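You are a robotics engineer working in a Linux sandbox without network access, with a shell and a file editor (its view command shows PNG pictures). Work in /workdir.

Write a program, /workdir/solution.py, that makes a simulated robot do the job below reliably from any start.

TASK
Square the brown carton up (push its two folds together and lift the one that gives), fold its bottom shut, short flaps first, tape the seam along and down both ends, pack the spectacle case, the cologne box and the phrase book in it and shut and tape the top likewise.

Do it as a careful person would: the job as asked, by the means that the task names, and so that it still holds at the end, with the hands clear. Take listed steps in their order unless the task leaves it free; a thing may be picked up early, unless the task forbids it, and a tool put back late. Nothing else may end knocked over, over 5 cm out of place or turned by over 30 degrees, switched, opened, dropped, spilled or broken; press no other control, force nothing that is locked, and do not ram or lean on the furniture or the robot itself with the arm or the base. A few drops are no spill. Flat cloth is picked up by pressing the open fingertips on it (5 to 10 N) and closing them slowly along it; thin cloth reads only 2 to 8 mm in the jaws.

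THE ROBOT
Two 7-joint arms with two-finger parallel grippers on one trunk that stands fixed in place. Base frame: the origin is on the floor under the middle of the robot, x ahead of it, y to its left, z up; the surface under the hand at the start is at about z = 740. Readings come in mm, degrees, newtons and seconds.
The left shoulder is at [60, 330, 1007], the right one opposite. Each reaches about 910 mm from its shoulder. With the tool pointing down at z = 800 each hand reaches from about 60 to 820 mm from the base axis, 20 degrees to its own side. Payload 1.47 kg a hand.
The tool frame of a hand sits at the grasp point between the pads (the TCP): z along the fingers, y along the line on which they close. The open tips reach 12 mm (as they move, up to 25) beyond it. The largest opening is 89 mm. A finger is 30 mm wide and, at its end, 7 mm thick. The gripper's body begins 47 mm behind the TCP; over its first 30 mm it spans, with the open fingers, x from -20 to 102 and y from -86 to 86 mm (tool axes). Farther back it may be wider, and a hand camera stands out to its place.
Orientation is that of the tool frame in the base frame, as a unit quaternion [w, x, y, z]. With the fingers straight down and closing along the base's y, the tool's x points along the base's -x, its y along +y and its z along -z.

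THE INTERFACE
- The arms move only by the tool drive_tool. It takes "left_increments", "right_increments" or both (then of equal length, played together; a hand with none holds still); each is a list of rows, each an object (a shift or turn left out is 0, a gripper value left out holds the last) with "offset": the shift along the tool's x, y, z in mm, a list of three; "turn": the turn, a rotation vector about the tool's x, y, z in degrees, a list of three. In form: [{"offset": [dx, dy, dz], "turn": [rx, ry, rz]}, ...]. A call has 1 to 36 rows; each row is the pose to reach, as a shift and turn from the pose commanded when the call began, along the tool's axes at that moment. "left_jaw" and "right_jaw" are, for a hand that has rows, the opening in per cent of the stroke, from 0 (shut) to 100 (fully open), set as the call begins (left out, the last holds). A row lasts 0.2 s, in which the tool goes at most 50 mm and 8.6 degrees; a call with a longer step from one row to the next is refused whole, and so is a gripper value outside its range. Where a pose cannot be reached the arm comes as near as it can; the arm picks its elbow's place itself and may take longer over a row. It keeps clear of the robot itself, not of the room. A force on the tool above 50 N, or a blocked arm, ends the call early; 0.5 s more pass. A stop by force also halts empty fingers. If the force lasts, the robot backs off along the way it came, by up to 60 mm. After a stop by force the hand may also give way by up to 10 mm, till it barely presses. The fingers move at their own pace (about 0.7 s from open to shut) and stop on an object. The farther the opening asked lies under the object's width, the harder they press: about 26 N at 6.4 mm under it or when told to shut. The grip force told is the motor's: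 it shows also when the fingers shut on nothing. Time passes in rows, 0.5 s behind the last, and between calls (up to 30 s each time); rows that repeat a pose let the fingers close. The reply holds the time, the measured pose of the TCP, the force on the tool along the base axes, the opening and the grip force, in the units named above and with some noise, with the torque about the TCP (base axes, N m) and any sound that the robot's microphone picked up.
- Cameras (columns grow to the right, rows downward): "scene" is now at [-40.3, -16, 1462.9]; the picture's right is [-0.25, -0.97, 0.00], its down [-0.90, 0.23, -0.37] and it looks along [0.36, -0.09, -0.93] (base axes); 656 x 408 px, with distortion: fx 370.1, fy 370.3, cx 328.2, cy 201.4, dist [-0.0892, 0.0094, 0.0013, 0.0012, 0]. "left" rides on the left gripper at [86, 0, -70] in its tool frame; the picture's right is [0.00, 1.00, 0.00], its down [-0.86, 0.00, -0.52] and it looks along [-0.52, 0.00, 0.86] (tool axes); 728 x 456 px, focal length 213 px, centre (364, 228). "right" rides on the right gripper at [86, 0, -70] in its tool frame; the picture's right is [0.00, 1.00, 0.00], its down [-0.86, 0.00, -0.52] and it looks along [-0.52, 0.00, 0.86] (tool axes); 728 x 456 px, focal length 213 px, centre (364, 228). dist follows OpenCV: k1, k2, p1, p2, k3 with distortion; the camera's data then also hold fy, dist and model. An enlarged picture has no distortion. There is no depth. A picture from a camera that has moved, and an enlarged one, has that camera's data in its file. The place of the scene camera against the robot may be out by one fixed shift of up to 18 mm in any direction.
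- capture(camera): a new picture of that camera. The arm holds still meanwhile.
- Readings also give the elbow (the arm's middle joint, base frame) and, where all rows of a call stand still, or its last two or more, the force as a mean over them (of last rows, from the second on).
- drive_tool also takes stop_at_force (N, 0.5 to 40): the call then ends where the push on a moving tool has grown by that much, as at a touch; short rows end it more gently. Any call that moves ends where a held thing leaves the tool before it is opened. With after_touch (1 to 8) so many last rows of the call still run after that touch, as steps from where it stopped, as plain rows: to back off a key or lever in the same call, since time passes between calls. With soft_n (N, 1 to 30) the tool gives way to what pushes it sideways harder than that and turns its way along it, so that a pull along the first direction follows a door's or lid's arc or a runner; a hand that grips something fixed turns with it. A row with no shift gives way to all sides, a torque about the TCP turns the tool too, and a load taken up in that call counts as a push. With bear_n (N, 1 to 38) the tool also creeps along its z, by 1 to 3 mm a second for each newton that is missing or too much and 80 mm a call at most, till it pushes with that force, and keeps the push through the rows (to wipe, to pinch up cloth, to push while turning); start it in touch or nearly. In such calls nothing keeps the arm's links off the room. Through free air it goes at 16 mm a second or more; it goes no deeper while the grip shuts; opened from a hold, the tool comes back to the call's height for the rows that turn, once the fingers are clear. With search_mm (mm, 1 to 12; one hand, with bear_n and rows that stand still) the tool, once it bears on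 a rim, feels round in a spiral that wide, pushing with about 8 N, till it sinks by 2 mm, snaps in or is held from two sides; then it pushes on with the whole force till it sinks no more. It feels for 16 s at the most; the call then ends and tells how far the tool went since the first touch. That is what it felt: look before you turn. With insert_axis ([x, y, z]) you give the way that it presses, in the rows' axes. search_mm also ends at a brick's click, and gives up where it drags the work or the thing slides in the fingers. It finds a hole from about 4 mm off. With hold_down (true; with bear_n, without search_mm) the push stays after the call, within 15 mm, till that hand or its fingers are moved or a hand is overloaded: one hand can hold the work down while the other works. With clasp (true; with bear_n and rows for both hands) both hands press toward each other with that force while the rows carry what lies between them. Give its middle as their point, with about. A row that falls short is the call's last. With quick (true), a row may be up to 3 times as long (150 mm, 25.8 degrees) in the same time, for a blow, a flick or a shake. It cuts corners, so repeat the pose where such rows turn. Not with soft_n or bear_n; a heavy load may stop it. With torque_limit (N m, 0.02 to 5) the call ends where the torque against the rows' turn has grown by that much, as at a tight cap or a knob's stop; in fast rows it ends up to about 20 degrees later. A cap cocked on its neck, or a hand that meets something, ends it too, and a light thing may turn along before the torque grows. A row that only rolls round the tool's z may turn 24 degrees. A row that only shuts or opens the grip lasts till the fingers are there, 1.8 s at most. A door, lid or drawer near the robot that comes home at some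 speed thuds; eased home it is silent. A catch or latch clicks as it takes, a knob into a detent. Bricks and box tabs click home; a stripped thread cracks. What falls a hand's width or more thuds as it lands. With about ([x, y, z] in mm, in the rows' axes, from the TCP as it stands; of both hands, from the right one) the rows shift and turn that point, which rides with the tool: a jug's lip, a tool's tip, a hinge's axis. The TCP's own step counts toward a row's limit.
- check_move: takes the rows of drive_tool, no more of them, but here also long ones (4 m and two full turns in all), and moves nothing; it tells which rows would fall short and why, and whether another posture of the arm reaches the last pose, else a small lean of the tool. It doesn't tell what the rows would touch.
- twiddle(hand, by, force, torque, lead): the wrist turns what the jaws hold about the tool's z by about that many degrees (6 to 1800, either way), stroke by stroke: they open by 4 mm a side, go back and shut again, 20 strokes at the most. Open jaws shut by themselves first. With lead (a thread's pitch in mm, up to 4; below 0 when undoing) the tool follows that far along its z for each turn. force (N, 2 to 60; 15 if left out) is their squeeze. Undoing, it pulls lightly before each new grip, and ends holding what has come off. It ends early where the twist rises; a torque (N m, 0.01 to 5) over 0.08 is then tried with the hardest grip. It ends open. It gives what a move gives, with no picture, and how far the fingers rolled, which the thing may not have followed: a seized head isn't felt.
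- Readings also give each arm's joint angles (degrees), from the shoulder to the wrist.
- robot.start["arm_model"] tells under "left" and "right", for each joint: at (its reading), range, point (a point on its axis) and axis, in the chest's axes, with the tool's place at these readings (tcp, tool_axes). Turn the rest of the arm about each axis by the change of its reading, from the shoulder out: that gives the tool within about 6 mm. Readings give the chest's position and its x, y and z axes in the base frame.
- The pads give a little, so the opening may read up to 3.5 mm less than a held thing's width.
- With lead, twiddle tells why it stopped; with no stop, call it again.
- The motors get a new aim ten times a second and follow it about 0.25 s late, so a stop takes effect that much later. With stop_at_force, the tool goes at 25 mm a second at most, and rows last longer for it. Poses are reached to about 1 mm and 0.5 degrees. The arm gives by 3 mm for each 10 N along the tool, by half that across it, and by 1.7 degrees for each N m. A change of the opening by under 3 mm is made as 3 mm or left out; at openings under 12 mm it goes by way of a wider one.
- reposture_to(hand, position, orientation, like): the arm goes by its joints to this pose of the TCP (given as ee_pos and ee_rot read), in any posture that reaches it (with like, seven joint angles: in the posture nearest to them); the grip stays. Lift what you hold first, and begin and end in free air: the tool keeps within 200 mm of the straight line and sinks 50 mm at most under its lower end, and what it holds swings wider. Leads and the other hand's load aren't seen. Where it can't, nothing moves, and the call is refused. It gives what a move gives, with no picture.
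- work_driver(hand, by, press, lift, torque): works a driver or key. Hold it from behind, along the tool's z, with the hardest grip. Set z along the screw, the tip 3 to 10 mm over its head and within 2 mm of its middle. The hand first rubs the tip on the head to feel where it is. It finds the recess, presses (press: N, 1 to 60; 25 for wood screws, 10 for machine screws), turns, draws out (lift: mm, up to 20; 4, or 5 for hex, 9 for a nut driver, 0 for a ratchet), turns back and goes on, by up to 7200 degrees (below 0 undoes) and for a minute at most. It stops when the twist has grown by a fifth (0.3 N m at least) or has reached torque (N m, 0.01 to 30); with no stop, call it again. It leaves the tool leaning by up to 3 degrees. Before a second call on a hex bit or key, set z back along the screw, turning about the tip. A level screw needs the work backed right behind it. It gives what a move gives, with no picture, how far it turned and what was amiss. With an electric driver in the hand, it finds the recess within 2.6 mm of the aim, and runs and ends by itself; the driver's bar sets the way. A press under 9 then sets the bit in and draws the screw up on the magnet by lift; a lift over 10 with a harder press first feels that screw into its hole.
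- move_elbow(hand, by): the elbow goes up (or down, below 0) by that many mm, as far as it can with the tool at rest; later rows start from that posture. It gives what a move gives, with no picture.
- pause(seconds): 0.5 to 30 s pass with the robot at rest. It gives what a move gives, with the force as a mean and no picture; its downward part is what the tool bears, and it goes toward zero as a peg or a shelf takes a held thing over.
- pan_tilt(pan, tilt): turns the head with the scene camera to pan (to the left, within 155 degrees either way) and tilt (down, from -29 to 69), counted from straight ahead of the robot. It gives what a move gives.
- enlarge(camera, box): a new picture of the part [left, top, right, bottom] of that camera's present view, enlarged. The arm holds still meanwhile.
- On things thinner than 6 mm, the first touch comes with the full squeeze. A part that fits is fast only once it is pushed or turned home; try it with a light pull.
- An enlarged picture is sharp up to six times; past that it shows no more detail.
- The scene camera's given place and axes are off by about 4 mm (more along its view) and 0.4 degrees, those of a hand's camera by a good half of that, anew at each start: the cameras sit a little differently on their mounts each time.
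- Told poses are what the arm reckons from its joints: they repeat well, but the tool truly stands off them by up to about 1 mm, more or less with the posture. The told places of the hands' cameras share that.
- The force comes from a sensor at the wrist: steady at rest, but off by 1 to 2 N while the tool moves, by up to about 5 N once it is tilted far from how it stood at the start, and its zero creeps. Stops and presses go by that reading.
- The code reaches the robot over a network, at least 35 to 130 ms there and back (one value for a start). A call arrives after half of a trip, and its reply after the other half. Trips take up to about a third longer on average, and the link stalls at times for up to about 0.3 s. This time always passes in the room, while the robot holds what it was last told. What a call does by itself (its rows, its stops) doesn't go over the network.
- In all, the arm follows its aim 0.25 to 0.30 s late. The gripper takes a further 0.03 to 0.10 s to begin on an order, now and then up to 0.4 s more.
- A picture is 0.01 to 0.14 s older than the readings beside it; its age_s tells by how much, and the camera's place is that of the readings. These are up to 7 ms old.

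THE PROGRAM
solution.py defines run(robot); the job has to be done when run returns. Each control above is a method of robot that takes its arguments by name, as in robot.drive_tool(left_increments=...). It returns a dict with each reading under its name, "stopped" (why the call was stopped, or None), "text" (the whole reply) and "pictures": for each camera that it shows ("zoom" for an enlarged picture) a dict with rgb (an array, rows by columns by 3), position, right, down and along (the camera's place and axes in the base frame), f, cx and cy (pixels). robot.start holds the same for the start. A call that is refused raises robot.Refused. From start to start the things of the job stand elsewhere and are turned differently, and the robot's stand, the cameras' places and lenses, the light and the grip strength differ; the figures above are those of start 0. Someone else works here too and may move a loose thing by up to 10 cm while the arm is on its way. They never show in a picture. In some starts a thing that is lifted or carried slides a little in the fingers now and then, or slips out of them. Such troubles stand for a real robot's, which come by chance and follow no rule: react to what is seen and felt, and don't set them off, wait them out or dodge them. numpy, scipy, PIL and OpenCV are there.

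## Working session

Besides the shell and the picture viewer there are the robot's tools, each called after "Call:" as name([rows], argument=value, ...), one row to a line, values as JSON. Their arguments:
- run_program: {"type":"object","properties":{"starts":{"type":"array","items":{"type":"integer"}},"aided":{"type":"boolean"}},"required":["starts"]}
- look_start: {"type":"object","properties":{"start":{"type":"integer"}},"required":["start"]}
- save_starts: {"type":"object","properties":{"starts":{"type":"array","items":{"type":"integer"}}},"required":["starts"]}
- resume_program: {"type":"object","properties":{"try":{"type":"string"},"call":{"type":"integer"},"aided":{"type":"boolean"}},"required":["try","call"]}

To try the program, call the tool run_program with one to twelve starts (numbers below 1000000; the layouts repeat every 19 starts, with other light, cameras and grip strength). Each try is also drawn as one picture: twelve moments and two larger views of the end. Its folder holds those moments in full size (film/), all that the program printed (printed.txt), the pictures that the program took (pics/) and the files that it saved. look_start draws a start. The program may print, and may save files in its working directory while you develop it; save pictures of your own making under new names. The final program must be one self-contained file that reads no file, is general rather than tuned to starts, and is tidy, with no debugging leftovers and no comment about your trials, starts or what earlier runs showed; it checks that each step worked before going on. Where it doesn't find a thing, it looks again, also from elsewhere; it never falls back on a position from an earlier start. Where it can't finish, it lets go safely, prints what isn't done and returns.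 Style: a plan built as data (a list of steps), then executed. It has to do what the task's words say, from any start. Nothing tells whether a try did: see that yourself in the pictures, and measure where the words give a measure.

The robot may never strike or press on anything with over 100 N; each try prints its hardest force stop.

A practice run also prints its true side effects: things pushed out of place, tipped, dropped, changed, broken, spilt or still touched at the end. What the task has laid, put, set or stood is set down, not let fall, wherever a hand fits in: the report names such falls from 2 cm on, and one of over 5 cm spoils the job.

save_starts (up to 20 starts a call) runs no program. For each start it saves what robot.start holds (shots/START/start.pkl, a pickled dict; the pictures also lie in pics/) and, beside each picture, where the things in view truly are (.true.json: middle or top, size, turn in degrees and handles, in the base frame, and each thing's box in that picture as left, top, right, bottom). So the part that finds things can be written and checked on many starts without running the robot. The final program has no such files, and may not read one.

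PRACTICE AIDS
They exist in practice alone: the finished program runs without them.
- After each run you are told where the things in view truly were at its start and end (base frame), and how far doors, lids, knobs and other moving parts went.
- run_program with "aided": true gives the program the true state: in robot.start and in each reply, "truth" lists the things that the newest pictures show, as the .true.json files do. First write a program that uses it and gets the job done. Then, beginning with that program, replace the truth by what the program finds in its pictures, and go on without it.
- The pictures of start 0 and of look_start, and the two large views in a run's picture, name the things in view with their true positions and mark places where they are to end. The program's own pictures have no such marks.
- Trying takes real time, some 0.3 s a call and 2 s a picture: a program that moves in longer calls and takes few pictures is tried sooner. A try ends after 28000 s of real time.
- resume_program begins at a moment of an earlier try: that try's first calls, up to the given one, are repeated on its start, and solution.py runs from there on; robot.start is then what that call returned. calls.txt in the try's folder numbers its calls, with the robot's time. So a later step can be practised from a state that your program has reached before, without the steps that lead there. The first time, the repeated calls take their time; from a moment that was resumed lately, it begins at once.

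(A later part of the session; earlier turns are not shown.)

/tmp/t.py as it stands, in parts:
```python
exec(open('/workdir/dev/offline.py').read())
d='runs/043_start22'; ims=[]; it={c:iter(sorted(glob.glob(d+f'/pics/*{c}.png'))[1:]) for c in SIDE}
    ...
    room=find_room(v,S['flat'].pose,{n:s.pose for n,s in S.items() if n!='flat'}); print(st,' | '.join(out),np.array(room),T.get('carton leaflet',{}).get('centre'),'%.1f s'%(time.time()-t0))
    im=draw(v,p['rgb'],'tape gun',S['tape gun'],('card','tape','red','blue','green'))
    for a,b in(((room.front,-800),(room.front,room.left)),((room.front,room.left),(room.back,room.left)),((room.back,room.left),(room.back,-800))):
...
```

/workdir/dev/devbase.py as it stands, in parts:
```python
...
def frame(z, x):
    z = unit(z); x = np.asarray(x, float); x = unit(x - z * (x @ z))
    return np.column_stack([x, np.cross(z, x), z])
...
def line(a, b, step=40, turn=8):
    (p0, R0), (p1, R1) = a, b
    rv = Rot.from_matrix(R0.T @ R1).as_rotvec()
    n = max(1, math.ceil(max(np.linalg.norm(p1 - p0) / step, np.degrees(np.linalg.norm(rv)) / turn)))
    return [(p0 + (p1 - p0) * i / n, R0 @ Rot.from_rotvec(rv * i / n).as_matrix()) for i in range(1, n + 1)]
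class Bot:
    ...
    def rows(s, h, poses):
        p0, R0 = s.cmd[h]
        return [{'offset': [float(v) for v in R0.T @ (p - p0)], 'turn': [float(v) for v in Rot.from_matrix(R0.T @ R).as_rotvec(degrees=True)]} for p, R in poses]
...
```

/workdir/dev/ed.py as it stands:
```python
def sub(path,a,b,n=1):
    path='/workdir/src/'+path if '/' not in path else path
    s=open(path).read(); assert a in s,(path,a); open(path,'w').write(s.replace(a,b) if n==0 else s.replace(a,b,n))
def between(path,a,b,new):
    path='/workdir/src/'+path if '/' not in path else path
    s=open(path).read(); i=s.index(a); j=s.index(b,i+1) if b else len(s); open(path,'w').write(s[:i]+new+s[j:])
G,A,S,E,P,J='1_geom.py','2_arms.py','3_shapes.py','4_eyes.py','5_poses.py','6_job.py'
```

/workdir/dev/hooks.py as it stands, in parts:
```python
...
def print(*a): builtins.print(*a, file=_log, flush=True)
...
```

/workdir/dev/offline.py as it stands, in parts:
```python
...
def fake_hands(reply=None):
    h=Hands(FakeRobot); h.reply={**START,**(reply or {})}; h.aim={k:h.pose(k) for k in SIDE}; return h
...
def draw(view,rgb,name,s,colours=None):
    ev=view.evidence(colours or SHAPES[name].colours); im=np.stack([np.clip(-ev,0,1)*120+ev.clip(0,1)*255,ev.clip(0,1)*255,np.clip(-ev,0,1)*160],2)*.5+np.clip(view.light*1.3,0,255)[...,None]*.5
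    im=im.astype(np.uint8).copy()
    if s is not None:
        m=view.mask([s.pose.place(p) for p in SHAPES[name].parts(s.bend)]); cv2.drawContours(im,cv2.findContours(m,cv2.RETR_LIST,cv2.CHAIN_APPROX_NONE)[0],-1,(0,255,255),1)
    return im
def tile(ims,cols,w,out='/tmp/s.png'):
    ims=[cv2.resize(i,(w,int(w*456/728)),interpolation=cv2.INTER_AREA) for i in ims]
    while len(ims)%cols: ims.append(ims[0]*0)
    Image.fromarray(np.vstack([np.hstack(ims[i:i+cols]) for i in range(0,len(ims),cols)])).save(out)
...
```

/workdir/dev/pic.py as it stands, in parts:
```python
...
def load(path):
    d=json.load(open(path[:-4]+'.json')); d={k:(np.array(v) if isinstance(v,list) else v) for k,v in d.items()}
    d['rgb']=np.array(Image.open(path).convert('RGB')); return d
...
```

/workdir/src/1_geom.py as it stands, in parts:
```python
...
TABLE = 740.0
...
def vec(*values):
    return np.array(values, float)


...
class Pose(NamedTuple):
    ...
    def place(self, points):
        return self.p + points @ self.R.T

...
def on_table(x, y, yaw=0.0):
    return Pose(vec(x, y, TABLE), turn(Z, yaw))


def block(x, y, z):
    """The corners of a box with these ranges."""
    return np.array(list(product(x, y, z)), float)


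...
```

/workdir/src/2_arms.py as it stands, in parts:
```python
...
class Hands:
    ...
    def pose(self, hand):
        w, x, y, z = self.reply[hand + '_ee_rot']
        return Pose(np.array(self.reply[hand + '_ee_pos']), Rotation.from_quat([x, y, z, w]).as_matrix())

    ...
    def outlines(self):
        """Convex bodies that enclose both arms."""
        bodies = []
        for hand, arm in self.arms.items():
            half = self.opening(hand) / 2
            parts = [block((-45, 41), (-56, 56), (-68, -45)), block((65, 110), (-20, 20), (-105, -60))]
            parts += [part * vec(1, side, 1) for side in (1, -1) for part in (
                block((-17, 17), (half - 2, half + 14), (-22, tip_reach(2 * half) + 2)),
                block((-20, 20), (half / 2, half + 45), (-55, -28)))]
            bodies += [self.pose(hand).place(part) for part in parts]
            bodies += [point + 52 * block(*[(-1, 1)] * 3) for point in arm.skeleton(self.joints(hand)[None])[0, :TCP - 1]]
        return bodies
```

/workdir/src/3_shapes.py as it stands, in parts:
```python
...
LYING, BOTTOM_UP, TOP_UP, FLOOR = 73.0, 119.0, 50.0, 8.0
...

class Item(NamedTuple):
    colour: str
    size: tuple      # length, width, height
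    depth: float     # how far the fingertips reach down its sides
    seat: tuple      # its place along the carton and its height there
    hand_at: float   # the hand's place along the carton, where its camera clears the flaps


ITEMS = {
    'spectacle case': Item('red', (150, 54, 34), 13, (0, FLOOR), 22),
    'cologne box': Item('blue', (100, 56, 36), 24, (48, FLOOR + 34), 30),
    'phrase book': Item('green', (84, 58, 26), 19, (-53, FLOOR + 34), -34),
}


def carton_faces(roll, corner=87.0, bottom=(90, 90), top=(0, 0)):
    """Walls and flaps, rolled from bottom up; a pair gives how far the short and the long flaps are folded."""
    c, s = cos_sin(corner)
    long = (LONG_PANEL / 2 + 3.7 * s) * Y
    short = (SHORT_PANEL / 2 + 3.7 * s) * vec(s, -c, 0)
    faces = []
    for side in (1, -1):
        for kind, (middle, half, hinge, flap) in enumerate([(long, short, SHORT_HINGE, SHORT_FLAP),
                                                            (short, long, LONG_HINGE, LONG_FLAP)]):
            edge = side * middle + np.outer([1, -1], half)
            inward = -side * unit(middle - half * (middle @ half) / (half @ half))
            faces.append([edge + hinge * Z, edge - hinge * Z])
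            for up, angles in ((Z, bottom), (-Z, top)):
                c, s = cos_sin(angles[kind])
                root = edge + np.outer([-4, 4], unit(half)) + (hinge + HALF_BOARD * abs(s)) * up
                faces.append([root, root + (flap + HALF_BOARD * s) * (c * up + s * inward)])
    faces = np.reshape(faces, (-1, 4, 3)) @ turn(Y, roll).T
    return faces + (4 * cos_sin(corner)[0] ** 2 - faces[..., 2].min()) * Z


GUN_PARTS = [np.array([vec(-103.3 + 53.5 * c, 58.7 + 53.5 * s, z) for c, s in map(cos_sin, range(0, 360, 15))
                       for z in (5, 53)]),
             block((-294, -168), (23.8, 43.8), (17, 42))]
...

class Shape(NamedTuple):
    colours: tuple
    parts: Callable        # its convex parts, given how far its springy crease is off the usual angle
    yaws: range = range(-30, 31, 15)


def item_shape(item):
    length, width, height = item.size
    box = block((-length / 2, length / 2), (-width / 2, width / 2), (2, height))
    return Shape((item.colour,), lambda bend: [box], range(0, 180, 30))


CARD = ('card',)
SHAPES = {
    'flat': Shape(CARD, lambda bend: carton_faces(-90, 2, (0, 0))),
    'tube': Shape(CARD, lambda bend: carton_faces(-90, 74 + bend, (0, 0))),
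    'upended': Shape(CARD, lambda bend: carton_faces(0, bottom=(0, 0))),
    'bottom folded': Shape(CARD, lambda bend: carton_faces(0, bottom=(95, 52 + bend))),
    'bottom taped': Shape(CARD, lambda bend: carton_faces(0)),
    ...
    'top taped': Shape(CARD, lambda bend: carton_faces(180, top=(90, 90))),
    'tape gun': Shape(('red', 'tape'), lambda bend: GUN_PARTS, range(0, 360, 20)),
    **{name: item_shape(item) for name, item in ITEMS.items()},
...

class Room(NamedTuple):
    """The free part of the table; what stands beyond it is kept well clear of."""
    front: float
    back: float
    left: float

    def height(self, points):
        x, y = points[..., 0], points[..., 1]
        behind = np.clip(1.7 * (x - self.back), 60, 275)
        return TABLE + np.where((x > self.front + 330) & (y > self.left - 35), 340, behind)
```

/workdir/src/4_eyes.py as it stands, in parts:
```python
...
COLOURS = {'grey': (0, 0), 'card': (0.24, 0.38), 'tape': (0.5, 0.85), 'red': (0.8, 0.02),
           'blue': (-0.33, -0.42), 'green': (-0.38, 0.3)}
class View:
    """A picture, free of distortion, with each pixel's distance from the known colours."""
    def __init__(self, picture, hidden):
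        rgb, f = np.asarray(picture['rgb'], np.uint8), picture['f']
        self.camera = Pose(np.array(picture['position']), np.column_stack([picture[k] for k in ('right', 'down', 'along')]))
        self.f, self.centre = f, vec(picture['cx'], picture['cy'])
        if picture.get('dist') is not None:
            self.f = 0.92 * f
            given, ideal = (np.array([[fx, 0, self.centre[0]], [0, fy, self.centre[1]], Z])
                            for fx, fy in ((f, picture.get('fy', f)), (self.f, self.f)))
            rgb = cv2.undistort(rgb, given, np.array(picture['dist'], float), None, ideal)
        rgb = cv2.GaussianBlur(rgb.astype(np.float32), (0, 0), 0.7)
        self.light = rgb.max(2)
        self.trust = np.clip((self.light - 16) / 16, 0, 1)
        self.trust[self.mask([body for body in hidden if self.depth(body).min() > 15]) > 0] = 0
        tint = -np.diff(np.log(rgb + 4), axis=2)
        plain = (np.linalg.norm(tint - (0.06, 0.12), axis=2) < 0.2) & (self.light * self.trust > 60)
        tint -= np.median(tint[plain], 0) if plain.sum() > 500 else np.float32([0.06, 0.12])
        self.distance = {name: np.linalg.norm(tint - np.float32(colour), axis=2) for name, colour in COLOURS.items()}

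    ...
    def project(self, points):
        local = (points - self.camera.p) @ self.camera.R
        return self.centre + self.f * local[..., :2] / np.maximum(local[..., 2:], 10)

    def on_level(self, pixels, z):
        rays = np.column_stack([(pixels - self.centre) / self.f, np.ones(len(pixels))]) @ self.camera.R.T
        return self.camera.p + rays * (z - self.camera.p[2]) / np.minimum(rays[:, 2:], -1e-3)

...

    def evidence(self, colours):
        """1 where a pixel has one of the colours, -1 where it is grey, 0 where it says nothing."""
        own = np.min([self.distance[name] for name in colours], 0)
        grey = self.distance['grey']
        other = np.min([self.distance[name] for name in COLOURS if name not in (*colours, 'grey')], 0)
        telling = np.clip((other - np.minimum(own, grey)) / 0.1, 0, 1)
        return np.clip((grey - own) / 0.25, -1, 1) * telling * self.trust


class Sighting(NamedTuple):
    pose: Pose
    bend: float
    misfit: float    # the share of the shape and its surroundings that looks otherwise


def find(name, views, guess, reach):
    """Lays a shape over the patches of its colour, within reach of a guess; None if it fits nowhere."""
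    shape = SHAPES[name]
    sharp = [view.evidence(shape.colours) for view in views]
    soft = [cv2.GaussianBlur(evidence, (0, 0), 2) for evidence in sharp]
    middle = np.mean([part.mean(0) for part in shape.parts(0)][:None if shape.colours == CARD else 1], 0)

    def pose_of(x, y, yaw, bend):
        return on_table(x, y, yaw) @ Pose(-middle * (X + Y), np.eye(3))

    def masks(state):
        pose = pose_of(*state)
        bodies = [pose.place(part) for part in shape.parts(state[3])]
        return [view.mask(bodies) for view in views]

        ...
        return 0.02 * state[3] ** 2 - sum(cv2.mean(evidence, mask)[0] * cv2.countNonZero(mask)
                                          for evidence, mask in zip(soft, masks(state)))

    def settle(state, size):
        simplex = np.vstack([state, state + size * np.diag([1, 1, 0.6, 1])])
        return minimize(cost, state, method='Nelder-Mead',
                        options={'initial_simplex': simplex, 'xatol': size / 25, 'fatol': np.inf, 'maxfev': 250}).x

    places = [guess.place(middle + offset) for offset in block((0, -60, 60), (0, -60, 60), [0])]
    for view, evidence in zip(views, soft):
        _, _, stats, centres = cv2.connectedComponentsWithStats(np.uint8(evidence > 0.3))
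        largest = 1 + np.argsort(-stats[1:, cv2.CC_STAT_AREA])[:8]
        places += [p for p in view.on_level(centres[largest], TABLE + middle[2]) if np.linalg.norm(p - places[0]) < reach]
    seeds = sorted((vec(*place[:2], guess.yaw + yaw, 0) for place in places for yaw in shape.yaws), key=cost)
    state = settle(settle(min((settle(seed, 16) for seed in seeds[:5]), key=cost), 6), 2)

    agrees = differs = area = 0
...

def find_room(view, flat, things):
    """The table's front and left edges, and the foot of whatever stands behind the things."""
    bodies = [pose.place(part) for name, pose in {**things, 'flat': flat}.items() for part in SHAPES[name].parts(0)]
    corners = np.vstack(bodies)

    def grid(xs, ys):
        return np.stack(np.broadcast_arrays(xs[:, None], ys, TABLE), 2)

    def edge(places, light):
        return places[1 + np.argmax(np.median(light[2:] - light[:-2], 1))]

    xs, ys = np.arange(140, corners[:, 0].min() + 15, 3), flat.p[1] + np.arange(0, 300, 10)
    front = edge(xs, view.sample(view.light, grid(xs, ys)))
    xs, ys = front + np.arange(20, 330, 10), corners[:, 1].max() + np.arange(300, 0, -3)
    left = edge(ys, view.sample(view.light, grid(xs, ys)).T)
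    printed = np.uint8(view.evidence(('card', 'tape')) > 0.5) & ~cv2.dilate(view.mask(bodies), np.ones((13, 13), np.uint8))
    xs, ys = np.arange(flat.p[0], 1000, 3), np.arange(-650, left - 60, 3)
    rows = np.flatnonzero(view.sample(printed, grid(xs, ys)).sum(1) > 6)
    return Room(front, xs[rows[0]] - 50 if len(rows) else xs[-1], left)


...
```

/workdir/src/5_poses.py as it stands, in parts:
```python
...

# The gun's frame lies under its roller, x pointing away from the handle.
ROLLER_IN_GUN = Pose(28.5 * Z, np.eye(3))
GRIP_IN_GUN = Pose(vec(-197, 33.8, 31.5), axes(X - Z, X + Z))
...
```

View /tmp/s.png

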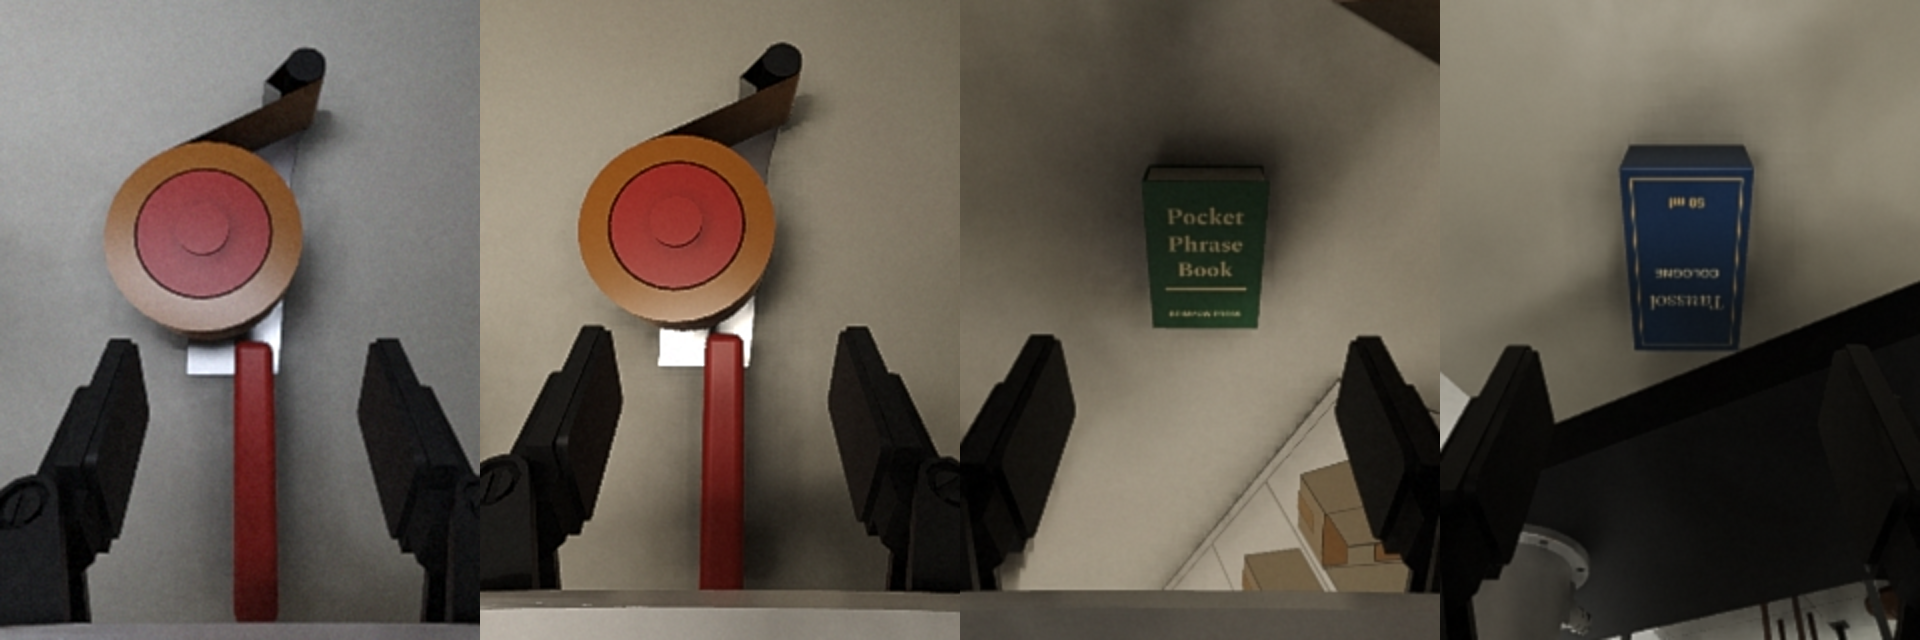

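```bash
cd /workdir/dev && python3 - <<'EOF'
from ed import *
sub(A,"block((-45, 41), (-56, 56), (-68, -45))","block((-45, 31), (-56, 56), (-68, -46))")
sub(A,"block((-20, 20), (half / 2, half + 45), (-55, -28))","block((-16, 16), (half, half + 45), (-55, -30))")
between(S,"class Item(","def carton_faces",'''class Item(NamedTuple):
    colour: str
    size: tuple      # length, width, height
    coloured: float  # how far its colour reaches down its sides
    depth: float     # how far the fingertips reach down its sides
    seat: tuple      # its place along the carton and its height there
    hand_at: float   # the hand's place along the carton, where its camera clears the flaps


ITEMS = {
    'spectacle case': Item('red', (150, 54, 34), 30, 13, (0, FLOOR), 22),
    'cologne box': Item('blue', (100, 56, 36), 34, 24, (48, FLOOR + 34), 30),
    'phrase book': Item('green', (84, 58, 26), 2, 19, (-53, FLOOR + 34), -34),
}


''')
between(S,"GUN_PARTS =","class Shape",'''def gun_disc(radius, heights):
    return np.array([vec(-103.3 + radius * c, 58.7 + radius * s, z)
                     for c, s in map(cos_sin, range(0, 360, 15)) for z in heights])


# The gun's frame lies under its roller, x pointing away from the handle.
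GUN_HUB, GUN_HANDLE = gun_disc(37, [54]), block((-294, -168), (23.8, 43.8), (15, 44))
GUN_OUTLINE = [np.vstack([gun_disc(54, [0, 56]), block((-14, 14), (-14, 28), (0, 58))]), GUN_HANDLE]


''')
sub(S,"    colours: tuple\n","    colour: str\n")
sub(S,"(2, height))","(height - item.coloured, height))")
sub(S,"Shape((item.colour,),","Shape(item.colour,")
sub(S,"CARD = ('card',)\n","")
sub(S,"Shape(CARD,","Shape('card',",0)
sub(S,"Shape(('red', 'tape'), lambda bend: GUN_PARTS,","Shape('red', lambda bend: [GUN_HUB, GUN_HANDLE],")
sub(S,"class Room(",'''def outline(name, pose):
    """The convex parts of a whole thing, in the base frame."""
    return [pose.place(part) for part in (GUN_OUTLINE if name == 'tape gun' else SHAPES[name].parts(0))]


class Room(''')
sub(P,"# The gun's frame lies under its roller, x pointing away from the handle.\n","")
between(E,"        plain = (","        self.distance =",'''        bright = tint[self.light * self.trust > 50]
        if len(bright) > 500:
            plain = np.linalg.norm(bright - np.percentile(bright, 25, 0), axis=1) < 0.15
            tint -= np.median(bright[plain] if plain.any() else bright, 0)
''')
between(E,"    def evidence(self","class Sighting",'''    def evidence(self, colour, against='grey'):
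        """1 where a pixel has the colour, -1 where it has the other one, 0 where it says nothing."""
        own, other = self.distance[colour], self.distance[against]
        third = np.min([self.distance[name] for name in COLOURS if name not in (colour, against)], 0)
        telling = np.clip((third - np.minimum(own, other)) / 0.1, 0, 1)
        return np.clip((other - own) / 0.25, -1, 1) * telling * self.trust


''')
sub(E,"view.evidence(shape.colours)","view.evidence(shape.colour)")
sub(E,"[:None if shape.colours == CARD else 1]","[:None if shape.colour == 'card' else 1]")
sub(E,"    bodies = [pose.place(part) for name, pose in {**things, 'flat': flat}.items() for part in SHAPES[name].parts(0)]\n","    bodies = [part for name, pose in {**things, 'flat': flat}.items() for part in outline(name, pose)]\n")
sub(E,"view.evidence(('card', 'tape')) > 0.5","view.evidence('card') > 0.5")
sub('/workdir/dev/offline.py',"SHAPES[name].colours","SHAPES[name].colour")
EOF
cd ..; sed -i "s/,('card','tape','red','blue','green'))/,'card')/" /tmp/t.py; python3 /tmp/t.py
```

```text
flat (array([ 2.6, -3.1]), 0.1, np.float64(13.3), np.float32(0.002)) 0.22 0.60 s
flat (array([-2.8,  1.8]), 0.9, np.float64(-0.0), np.float32(0.0)) 0.20 0.59 s
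tube (array([ 1.7, -3.1]), -0.3, np.float64(2.6), np.float32(0.005)) 0.20 0.58 s
upended (array([-4.2,  2.7]), 0.7, np.float64(16.3), np.float32(0.03)) 0.19 0.54 s
tape gun (array([ 2.4, -0.1]), 0.6, np.float64(-0.0), np.float32(0.0)) 0.10 0.16 s
bottom folded (array([ 2.9, -2. ]), -0.3, np.float64(1.7), np.float32(0.029)) 0.19 0.54 s
20 flat [10.1  2.4] -1 0.00 | tape [-102.1  676.7] -17 0.33 | spec [13.7  4.1] 2 0.09 | colo [19.   4.8] 4 0.03 | phra [14.1  5.5] -0 0.00 [209.  412.3 329.5] [759.0, -110.0, 873.0] 0.8 s
21 flat [ 99.6 539.5] 3 0.13 | tape [-5.8 11.5] 3 0.00 | spec [-7.   6.2] 1 0.04 | colo [-7.2  7. ] -2 0.02 | phra [-9.6  7.1] -2 0.00 [320.  437.6 476.8] [799.0, -283.0, 873.0] 0.8 s
25 flat [-2. -2.] -0 0.00 | tape [-3.9  1.3] 2 0.00 | spec [-0.2 -0.3] 3 0.09 | colo [2.1 1. ] -4 0.06 | phra [-8.6 -2.7] -0 0.00 [296.  780.8 176.2] None 0.8 s
30 flat [ 13.2 -14.6] -0 0.00 | tape gun | spec [ 9.6 -4.7] 0 0.02 | colo [18.2 -4.3] -4 0.02 | phra [10.1 -5.8] 1 0.00 [308.  722.9 172.1] None 0.7 s
32 flat [ 43.7 545.9] 1 0.12 | tape [ 3.  -2.2] 1 0.00 | spec [-2.8  6.9] -2 0.03 | colo [6.6 7. ] -3 0.02 | phra [0.7 8.5] 3 0.00 [143.  437.9 838.3] [767.0, -259.0, 873.0] 0.9 s
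22 flat [184.3 573.4] 17 0.13 | tape [ 5.4 -7.2] 2 0.00 | spec [0.7 0.6] 1 0.08 | colo [6.1 1.4] 3 0.03 | phra [-3.4 -0.7] 3 0.00 [143.  443.6 583.8] [765.0, -123.0, 873.0] 0.9 s
```

View /tmp/s.png

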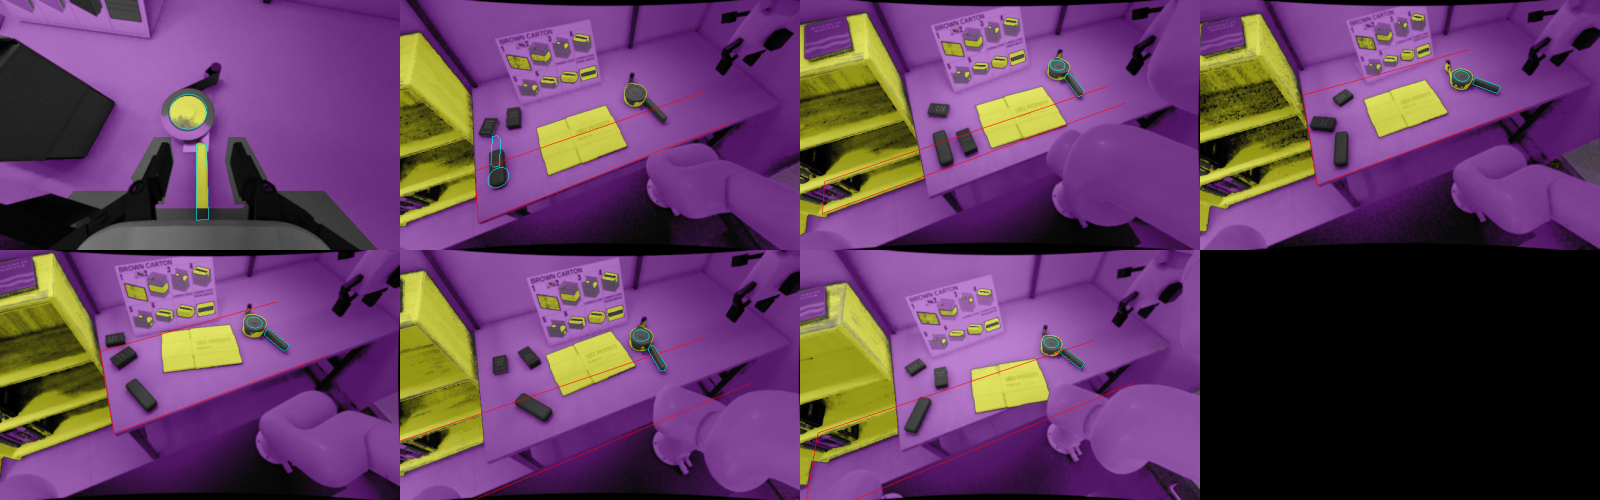

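```bash
cd /workdir/dev && python3 - <<'EOF'
from ed import *
between(E,"    places = [guess.place","def find_room",'''    def misfit(state):
        agrees = differs = area = 0
        for evidence, mask in zip(sharp, masks(state)):
            core, near, far = (operation(mask, np.ones((size, size), np.uint8)) > 0
                               for operation, size in ((cv2.erode, 3), (cv2.dilate, 5), (cv2.dilate, 15)))
            agrees += np.maximum(evidence[core], 0).sum()
            differs += np.maximum(-evidence[core], 0).sum() + np.maximum(evidence[far & ~near], 0).sum()
            area += core.sum()
        if agrees < max(100, 0.2 * area) or np.linalg.norm(state[:2] - expected[:2]) > reach:
            return 1.0
        return (differs + 0.02 * area) / (agrees + differs)

    def seeds(places):
        return [min((vec(*place[:2], guess.yaw + yaw, 0) for yaw in shape.yaws), key=cost) for place in places]

    expected = guess.place(middle)
    starts = sorted(seeds(expected + block((0, -60, 60), (0, -60, 60), [0])), key=cost)[:3]
    for view, evidence in zip(views, soft):
        _, _, stats, centres = cv2.connectedComponentsWithStats(np.uint8(evidence > 0.3))
        largest = [i for i in 1 + np.argsort(-stats[1:, cv2.CC_STAT_AREA])[:6] if stats[i, cv2.CC_STAT_AREA] > 60]
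        starts += seeds(p for p in view.on_level(centres[largest], expected[2]) if np.linalg.norm(p - expected) < reach)
    state = settle(settle(min((settle(start, 16) for start in starts), key=misfit), 6), 2)
    return Sighting(pose_of(*state), state[3], misfit(state))


''')
sub(E,"within reach of a guess; None if it fits nowhere.","within reach of a guess.")
sub(E,"xs[rows[0]] - 50","xs[rows[0]] - 70")
EOF
cd ..; cat > dev/survey_test.py <<'EOF'
exec(open('/workdir/dev/offline.py').read())
ims=[]
for d in sys.argv[1:]:
    st=int(d.split('start')[1]); p=load(sorted(glob.glob(d+'/pics/*scene.png'))[1]); v=View(p,[]); t0=time.time()
    T={t['name']:t for c in('scene','left','right') for t in json.load(open(f'shots/{st%19}/pics/000_{c}.true.json'))['things']}
    S={n:find(n,[v],on_table(450,-200),900) for n in['flat','tape gun',*ITEMS]}; out=[]
    for n,s in S.items():
        t=T.get({'flat':'brown carton','tape gun':'red tape gun'}.get(n,n)); c=s.pose.place({'flat':70*Y,'tape gun':vec(-141.5,50.2,0)}.get(n,0*Y))
        out.append(f"{n[:4]} {(c-t['centre'])[:2].astype(int)} {(s.pose.yaw-t['yaw']+45)%90-45:.0f} {s.misfit:.2f}" if t else n)
    room=find_room(v,S['flat'].pose,{n:s.pose for n,s in S.items() if n!='flat'}); L=T.get('carton leaflet')
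    print(st,' | '.join(out),np.array(room).astype(int),L and int(L['centre'][0]-95-210*abs(cos_sin(L['yaw'])[0])),'%.1f s'%(time.time()-t0))
    im=np.clip(cv2.undistort(p['rgb'],np.array([[p['f'],0,p['cx']],[0,p['fy'],p['cy']],Z]),p['dist'],None,np.array([[v.f,0,p['cx']],[0,v.f,p['cy']],Z]))*1.3,0,255).astype(np.uint8)
    for a,b in(((room.front,-800),(room.front,room.left)),((room.front,room.left),(room.back,room.left)),((room.back,room.left),(room.back,-800))):
        cv2.line(im,*[tuple(v.project(vec(*q,TABLE)).astype(int)) for q in(a,b)],(255,0,0),1)
    ims.append(im)
tile(ims,3,480)
EOF
python3 dev/survey_test.py runs/043*; python3 /tmp/t.py | head -6
cat > /tmp/t3.py <<'EOF'
exec(open('/workdir/dev/offline.py').read())
for k in range(19):
  out=[]
  for cam in('scene','left','right'):
    st=pickle.load(open(f'shots/{k}/start.pkl','rb')); h=fake_hands(st); v=View(st['pictures'][cam],h.outlines())
    for t in json.load(open(f'shots/{k}/pics/000_{cam}.true.json'))['things']:
        n={'brown carton':'flat','red tape gun':'tape gun'}.get(t['name'],t['name'])
        if n not in SHAPES or cam=='scene': continue
        s=find(n,[v],on_table(450,-200),900); c=s.pose.place({'flat':70*Y,'tape gun':vec(-141.5,50.2,0)}.get(n,0*Y)); e=(c-t['centre'])[:2]
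        if (np.linalg.norm(e)>12)==(s.misfit<.15): out.append(f"{cam[0]} {n[:4]} {e.astype(int)} {s.misfit:.2f}")
  print(k,out)
EOF
python3 /tmp/t3.py
```

```text
20 flat [10  2] -0 0.02 | tape [10  2] 1 0.02 | spec [13  4] 2 0.11 | colo [21  7] 4 0.08 | phra [14  5] 0 0.02 [209 662 329] 664 1.2 s
21 flat [-11   5] -1 0.02 | tape [-5 11] 3 0.02 | spec [-7  6] 1 0.07 | colo [-7  7] -2 0.04 | phra [-9  6] 2 0.02 [239 691 134] 682 1.4 s
22 flat [ 0 -5] 1 0.02 | tape [ 5 -7] 2 0.02 | spec [0 0] 1 0.10 | colo [6 1] 3 0.05 | phra [-3  0] 3 0.02 [161 676 278] 651 1.4 s
25 flat [-1 -2] -0 0.02 | tape [-3  1] 2 0.02 | spec [0 0] 3 0.11 | colo [0 1] -2 0.06 | phra [-8 -2] -0 0.02 [296 760 176] None 1.4 s
30 flat [ 12 -14] 0 0.02 | tape gun | spec [ 9 -4] 0 0.04 | colo [19 -4] 4 0.04 | phra [10 -5] 1 0.02 [308 703 172] None 1.2 s
32 flat [0 0] 1 0.02 | tape [ 2 -2] 1 0.02 | spec [-2  6] -2 0.05 | colo [8 7] -0 0.04 | phra [1 8] 2 0.02 [245 664 283] 668 1.3 s
flat (array([ 2.5, -3.1]), 0.1, np.float64(-0.0), np.float64(0.023)) 0.22 0.59 s
flat (array([-2.5,  1.9]), 0.9, np.float64(0.0), np.float64(0.033)) 0.21 0.52 s
tube (array([ 1.7, -3. ]), -0.2, np.float64(2.6), np.float64(0.025)) 0.21 0.63 s
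upended (array([-4.2,  2.8]), 0.7, np.float64(18.9), np.float64(0.057)) 0.20 0.56 s
tape gun (array([2.3, 0.2]), 0.7, np.float64(0.0), np.float64(0.024)) 0.10 0.14 s
bottom folded (array([ 2.7, -2. ]), -0.2, np.float64(1.8), np.float64(0.059)) 0.20 0.61 s
0 ['l spec [ 117 -794] 0.08']
1 ['l tape [ 1 12] 0.05']
2 ['l spec [ 208 -740] 0.04', 'r spec [ 264 -655] 0.05']
3 ['l colo [8 0] 0.28', 'r phra [-14 -11] 0.07']
4 []
5 ['r spec [-2  9] 0.15']
6 ['r phra [-16  -4] 0.03']
7 ['l colo [-6  2] 0.23', 'r phra [ -5 -12] 0.10']
8 []
9 ['l colo [0 0] 0.66', 'r tape [65  2] 0.06']
10 []
11 ['l spec [ 160 -686] 0.03', 'r spec [ 0 -2] 0.18', 'r phra [-9 -7] 0.07']
12 ['l tape [13  4] 0.03', 'r spec [ 4 -6] 0.17', 'r phra [-13 -16] 0.05']
13 ['r spec [7 0] 0.17']
14 ['l colo [ 5 -1] 0.23']
15 ['l spec [ 303 -769] 0.05', 'l colo [-2  1] 0.49', 'r spec [1 1] 0.17']
16 []
17 []
18 []
```

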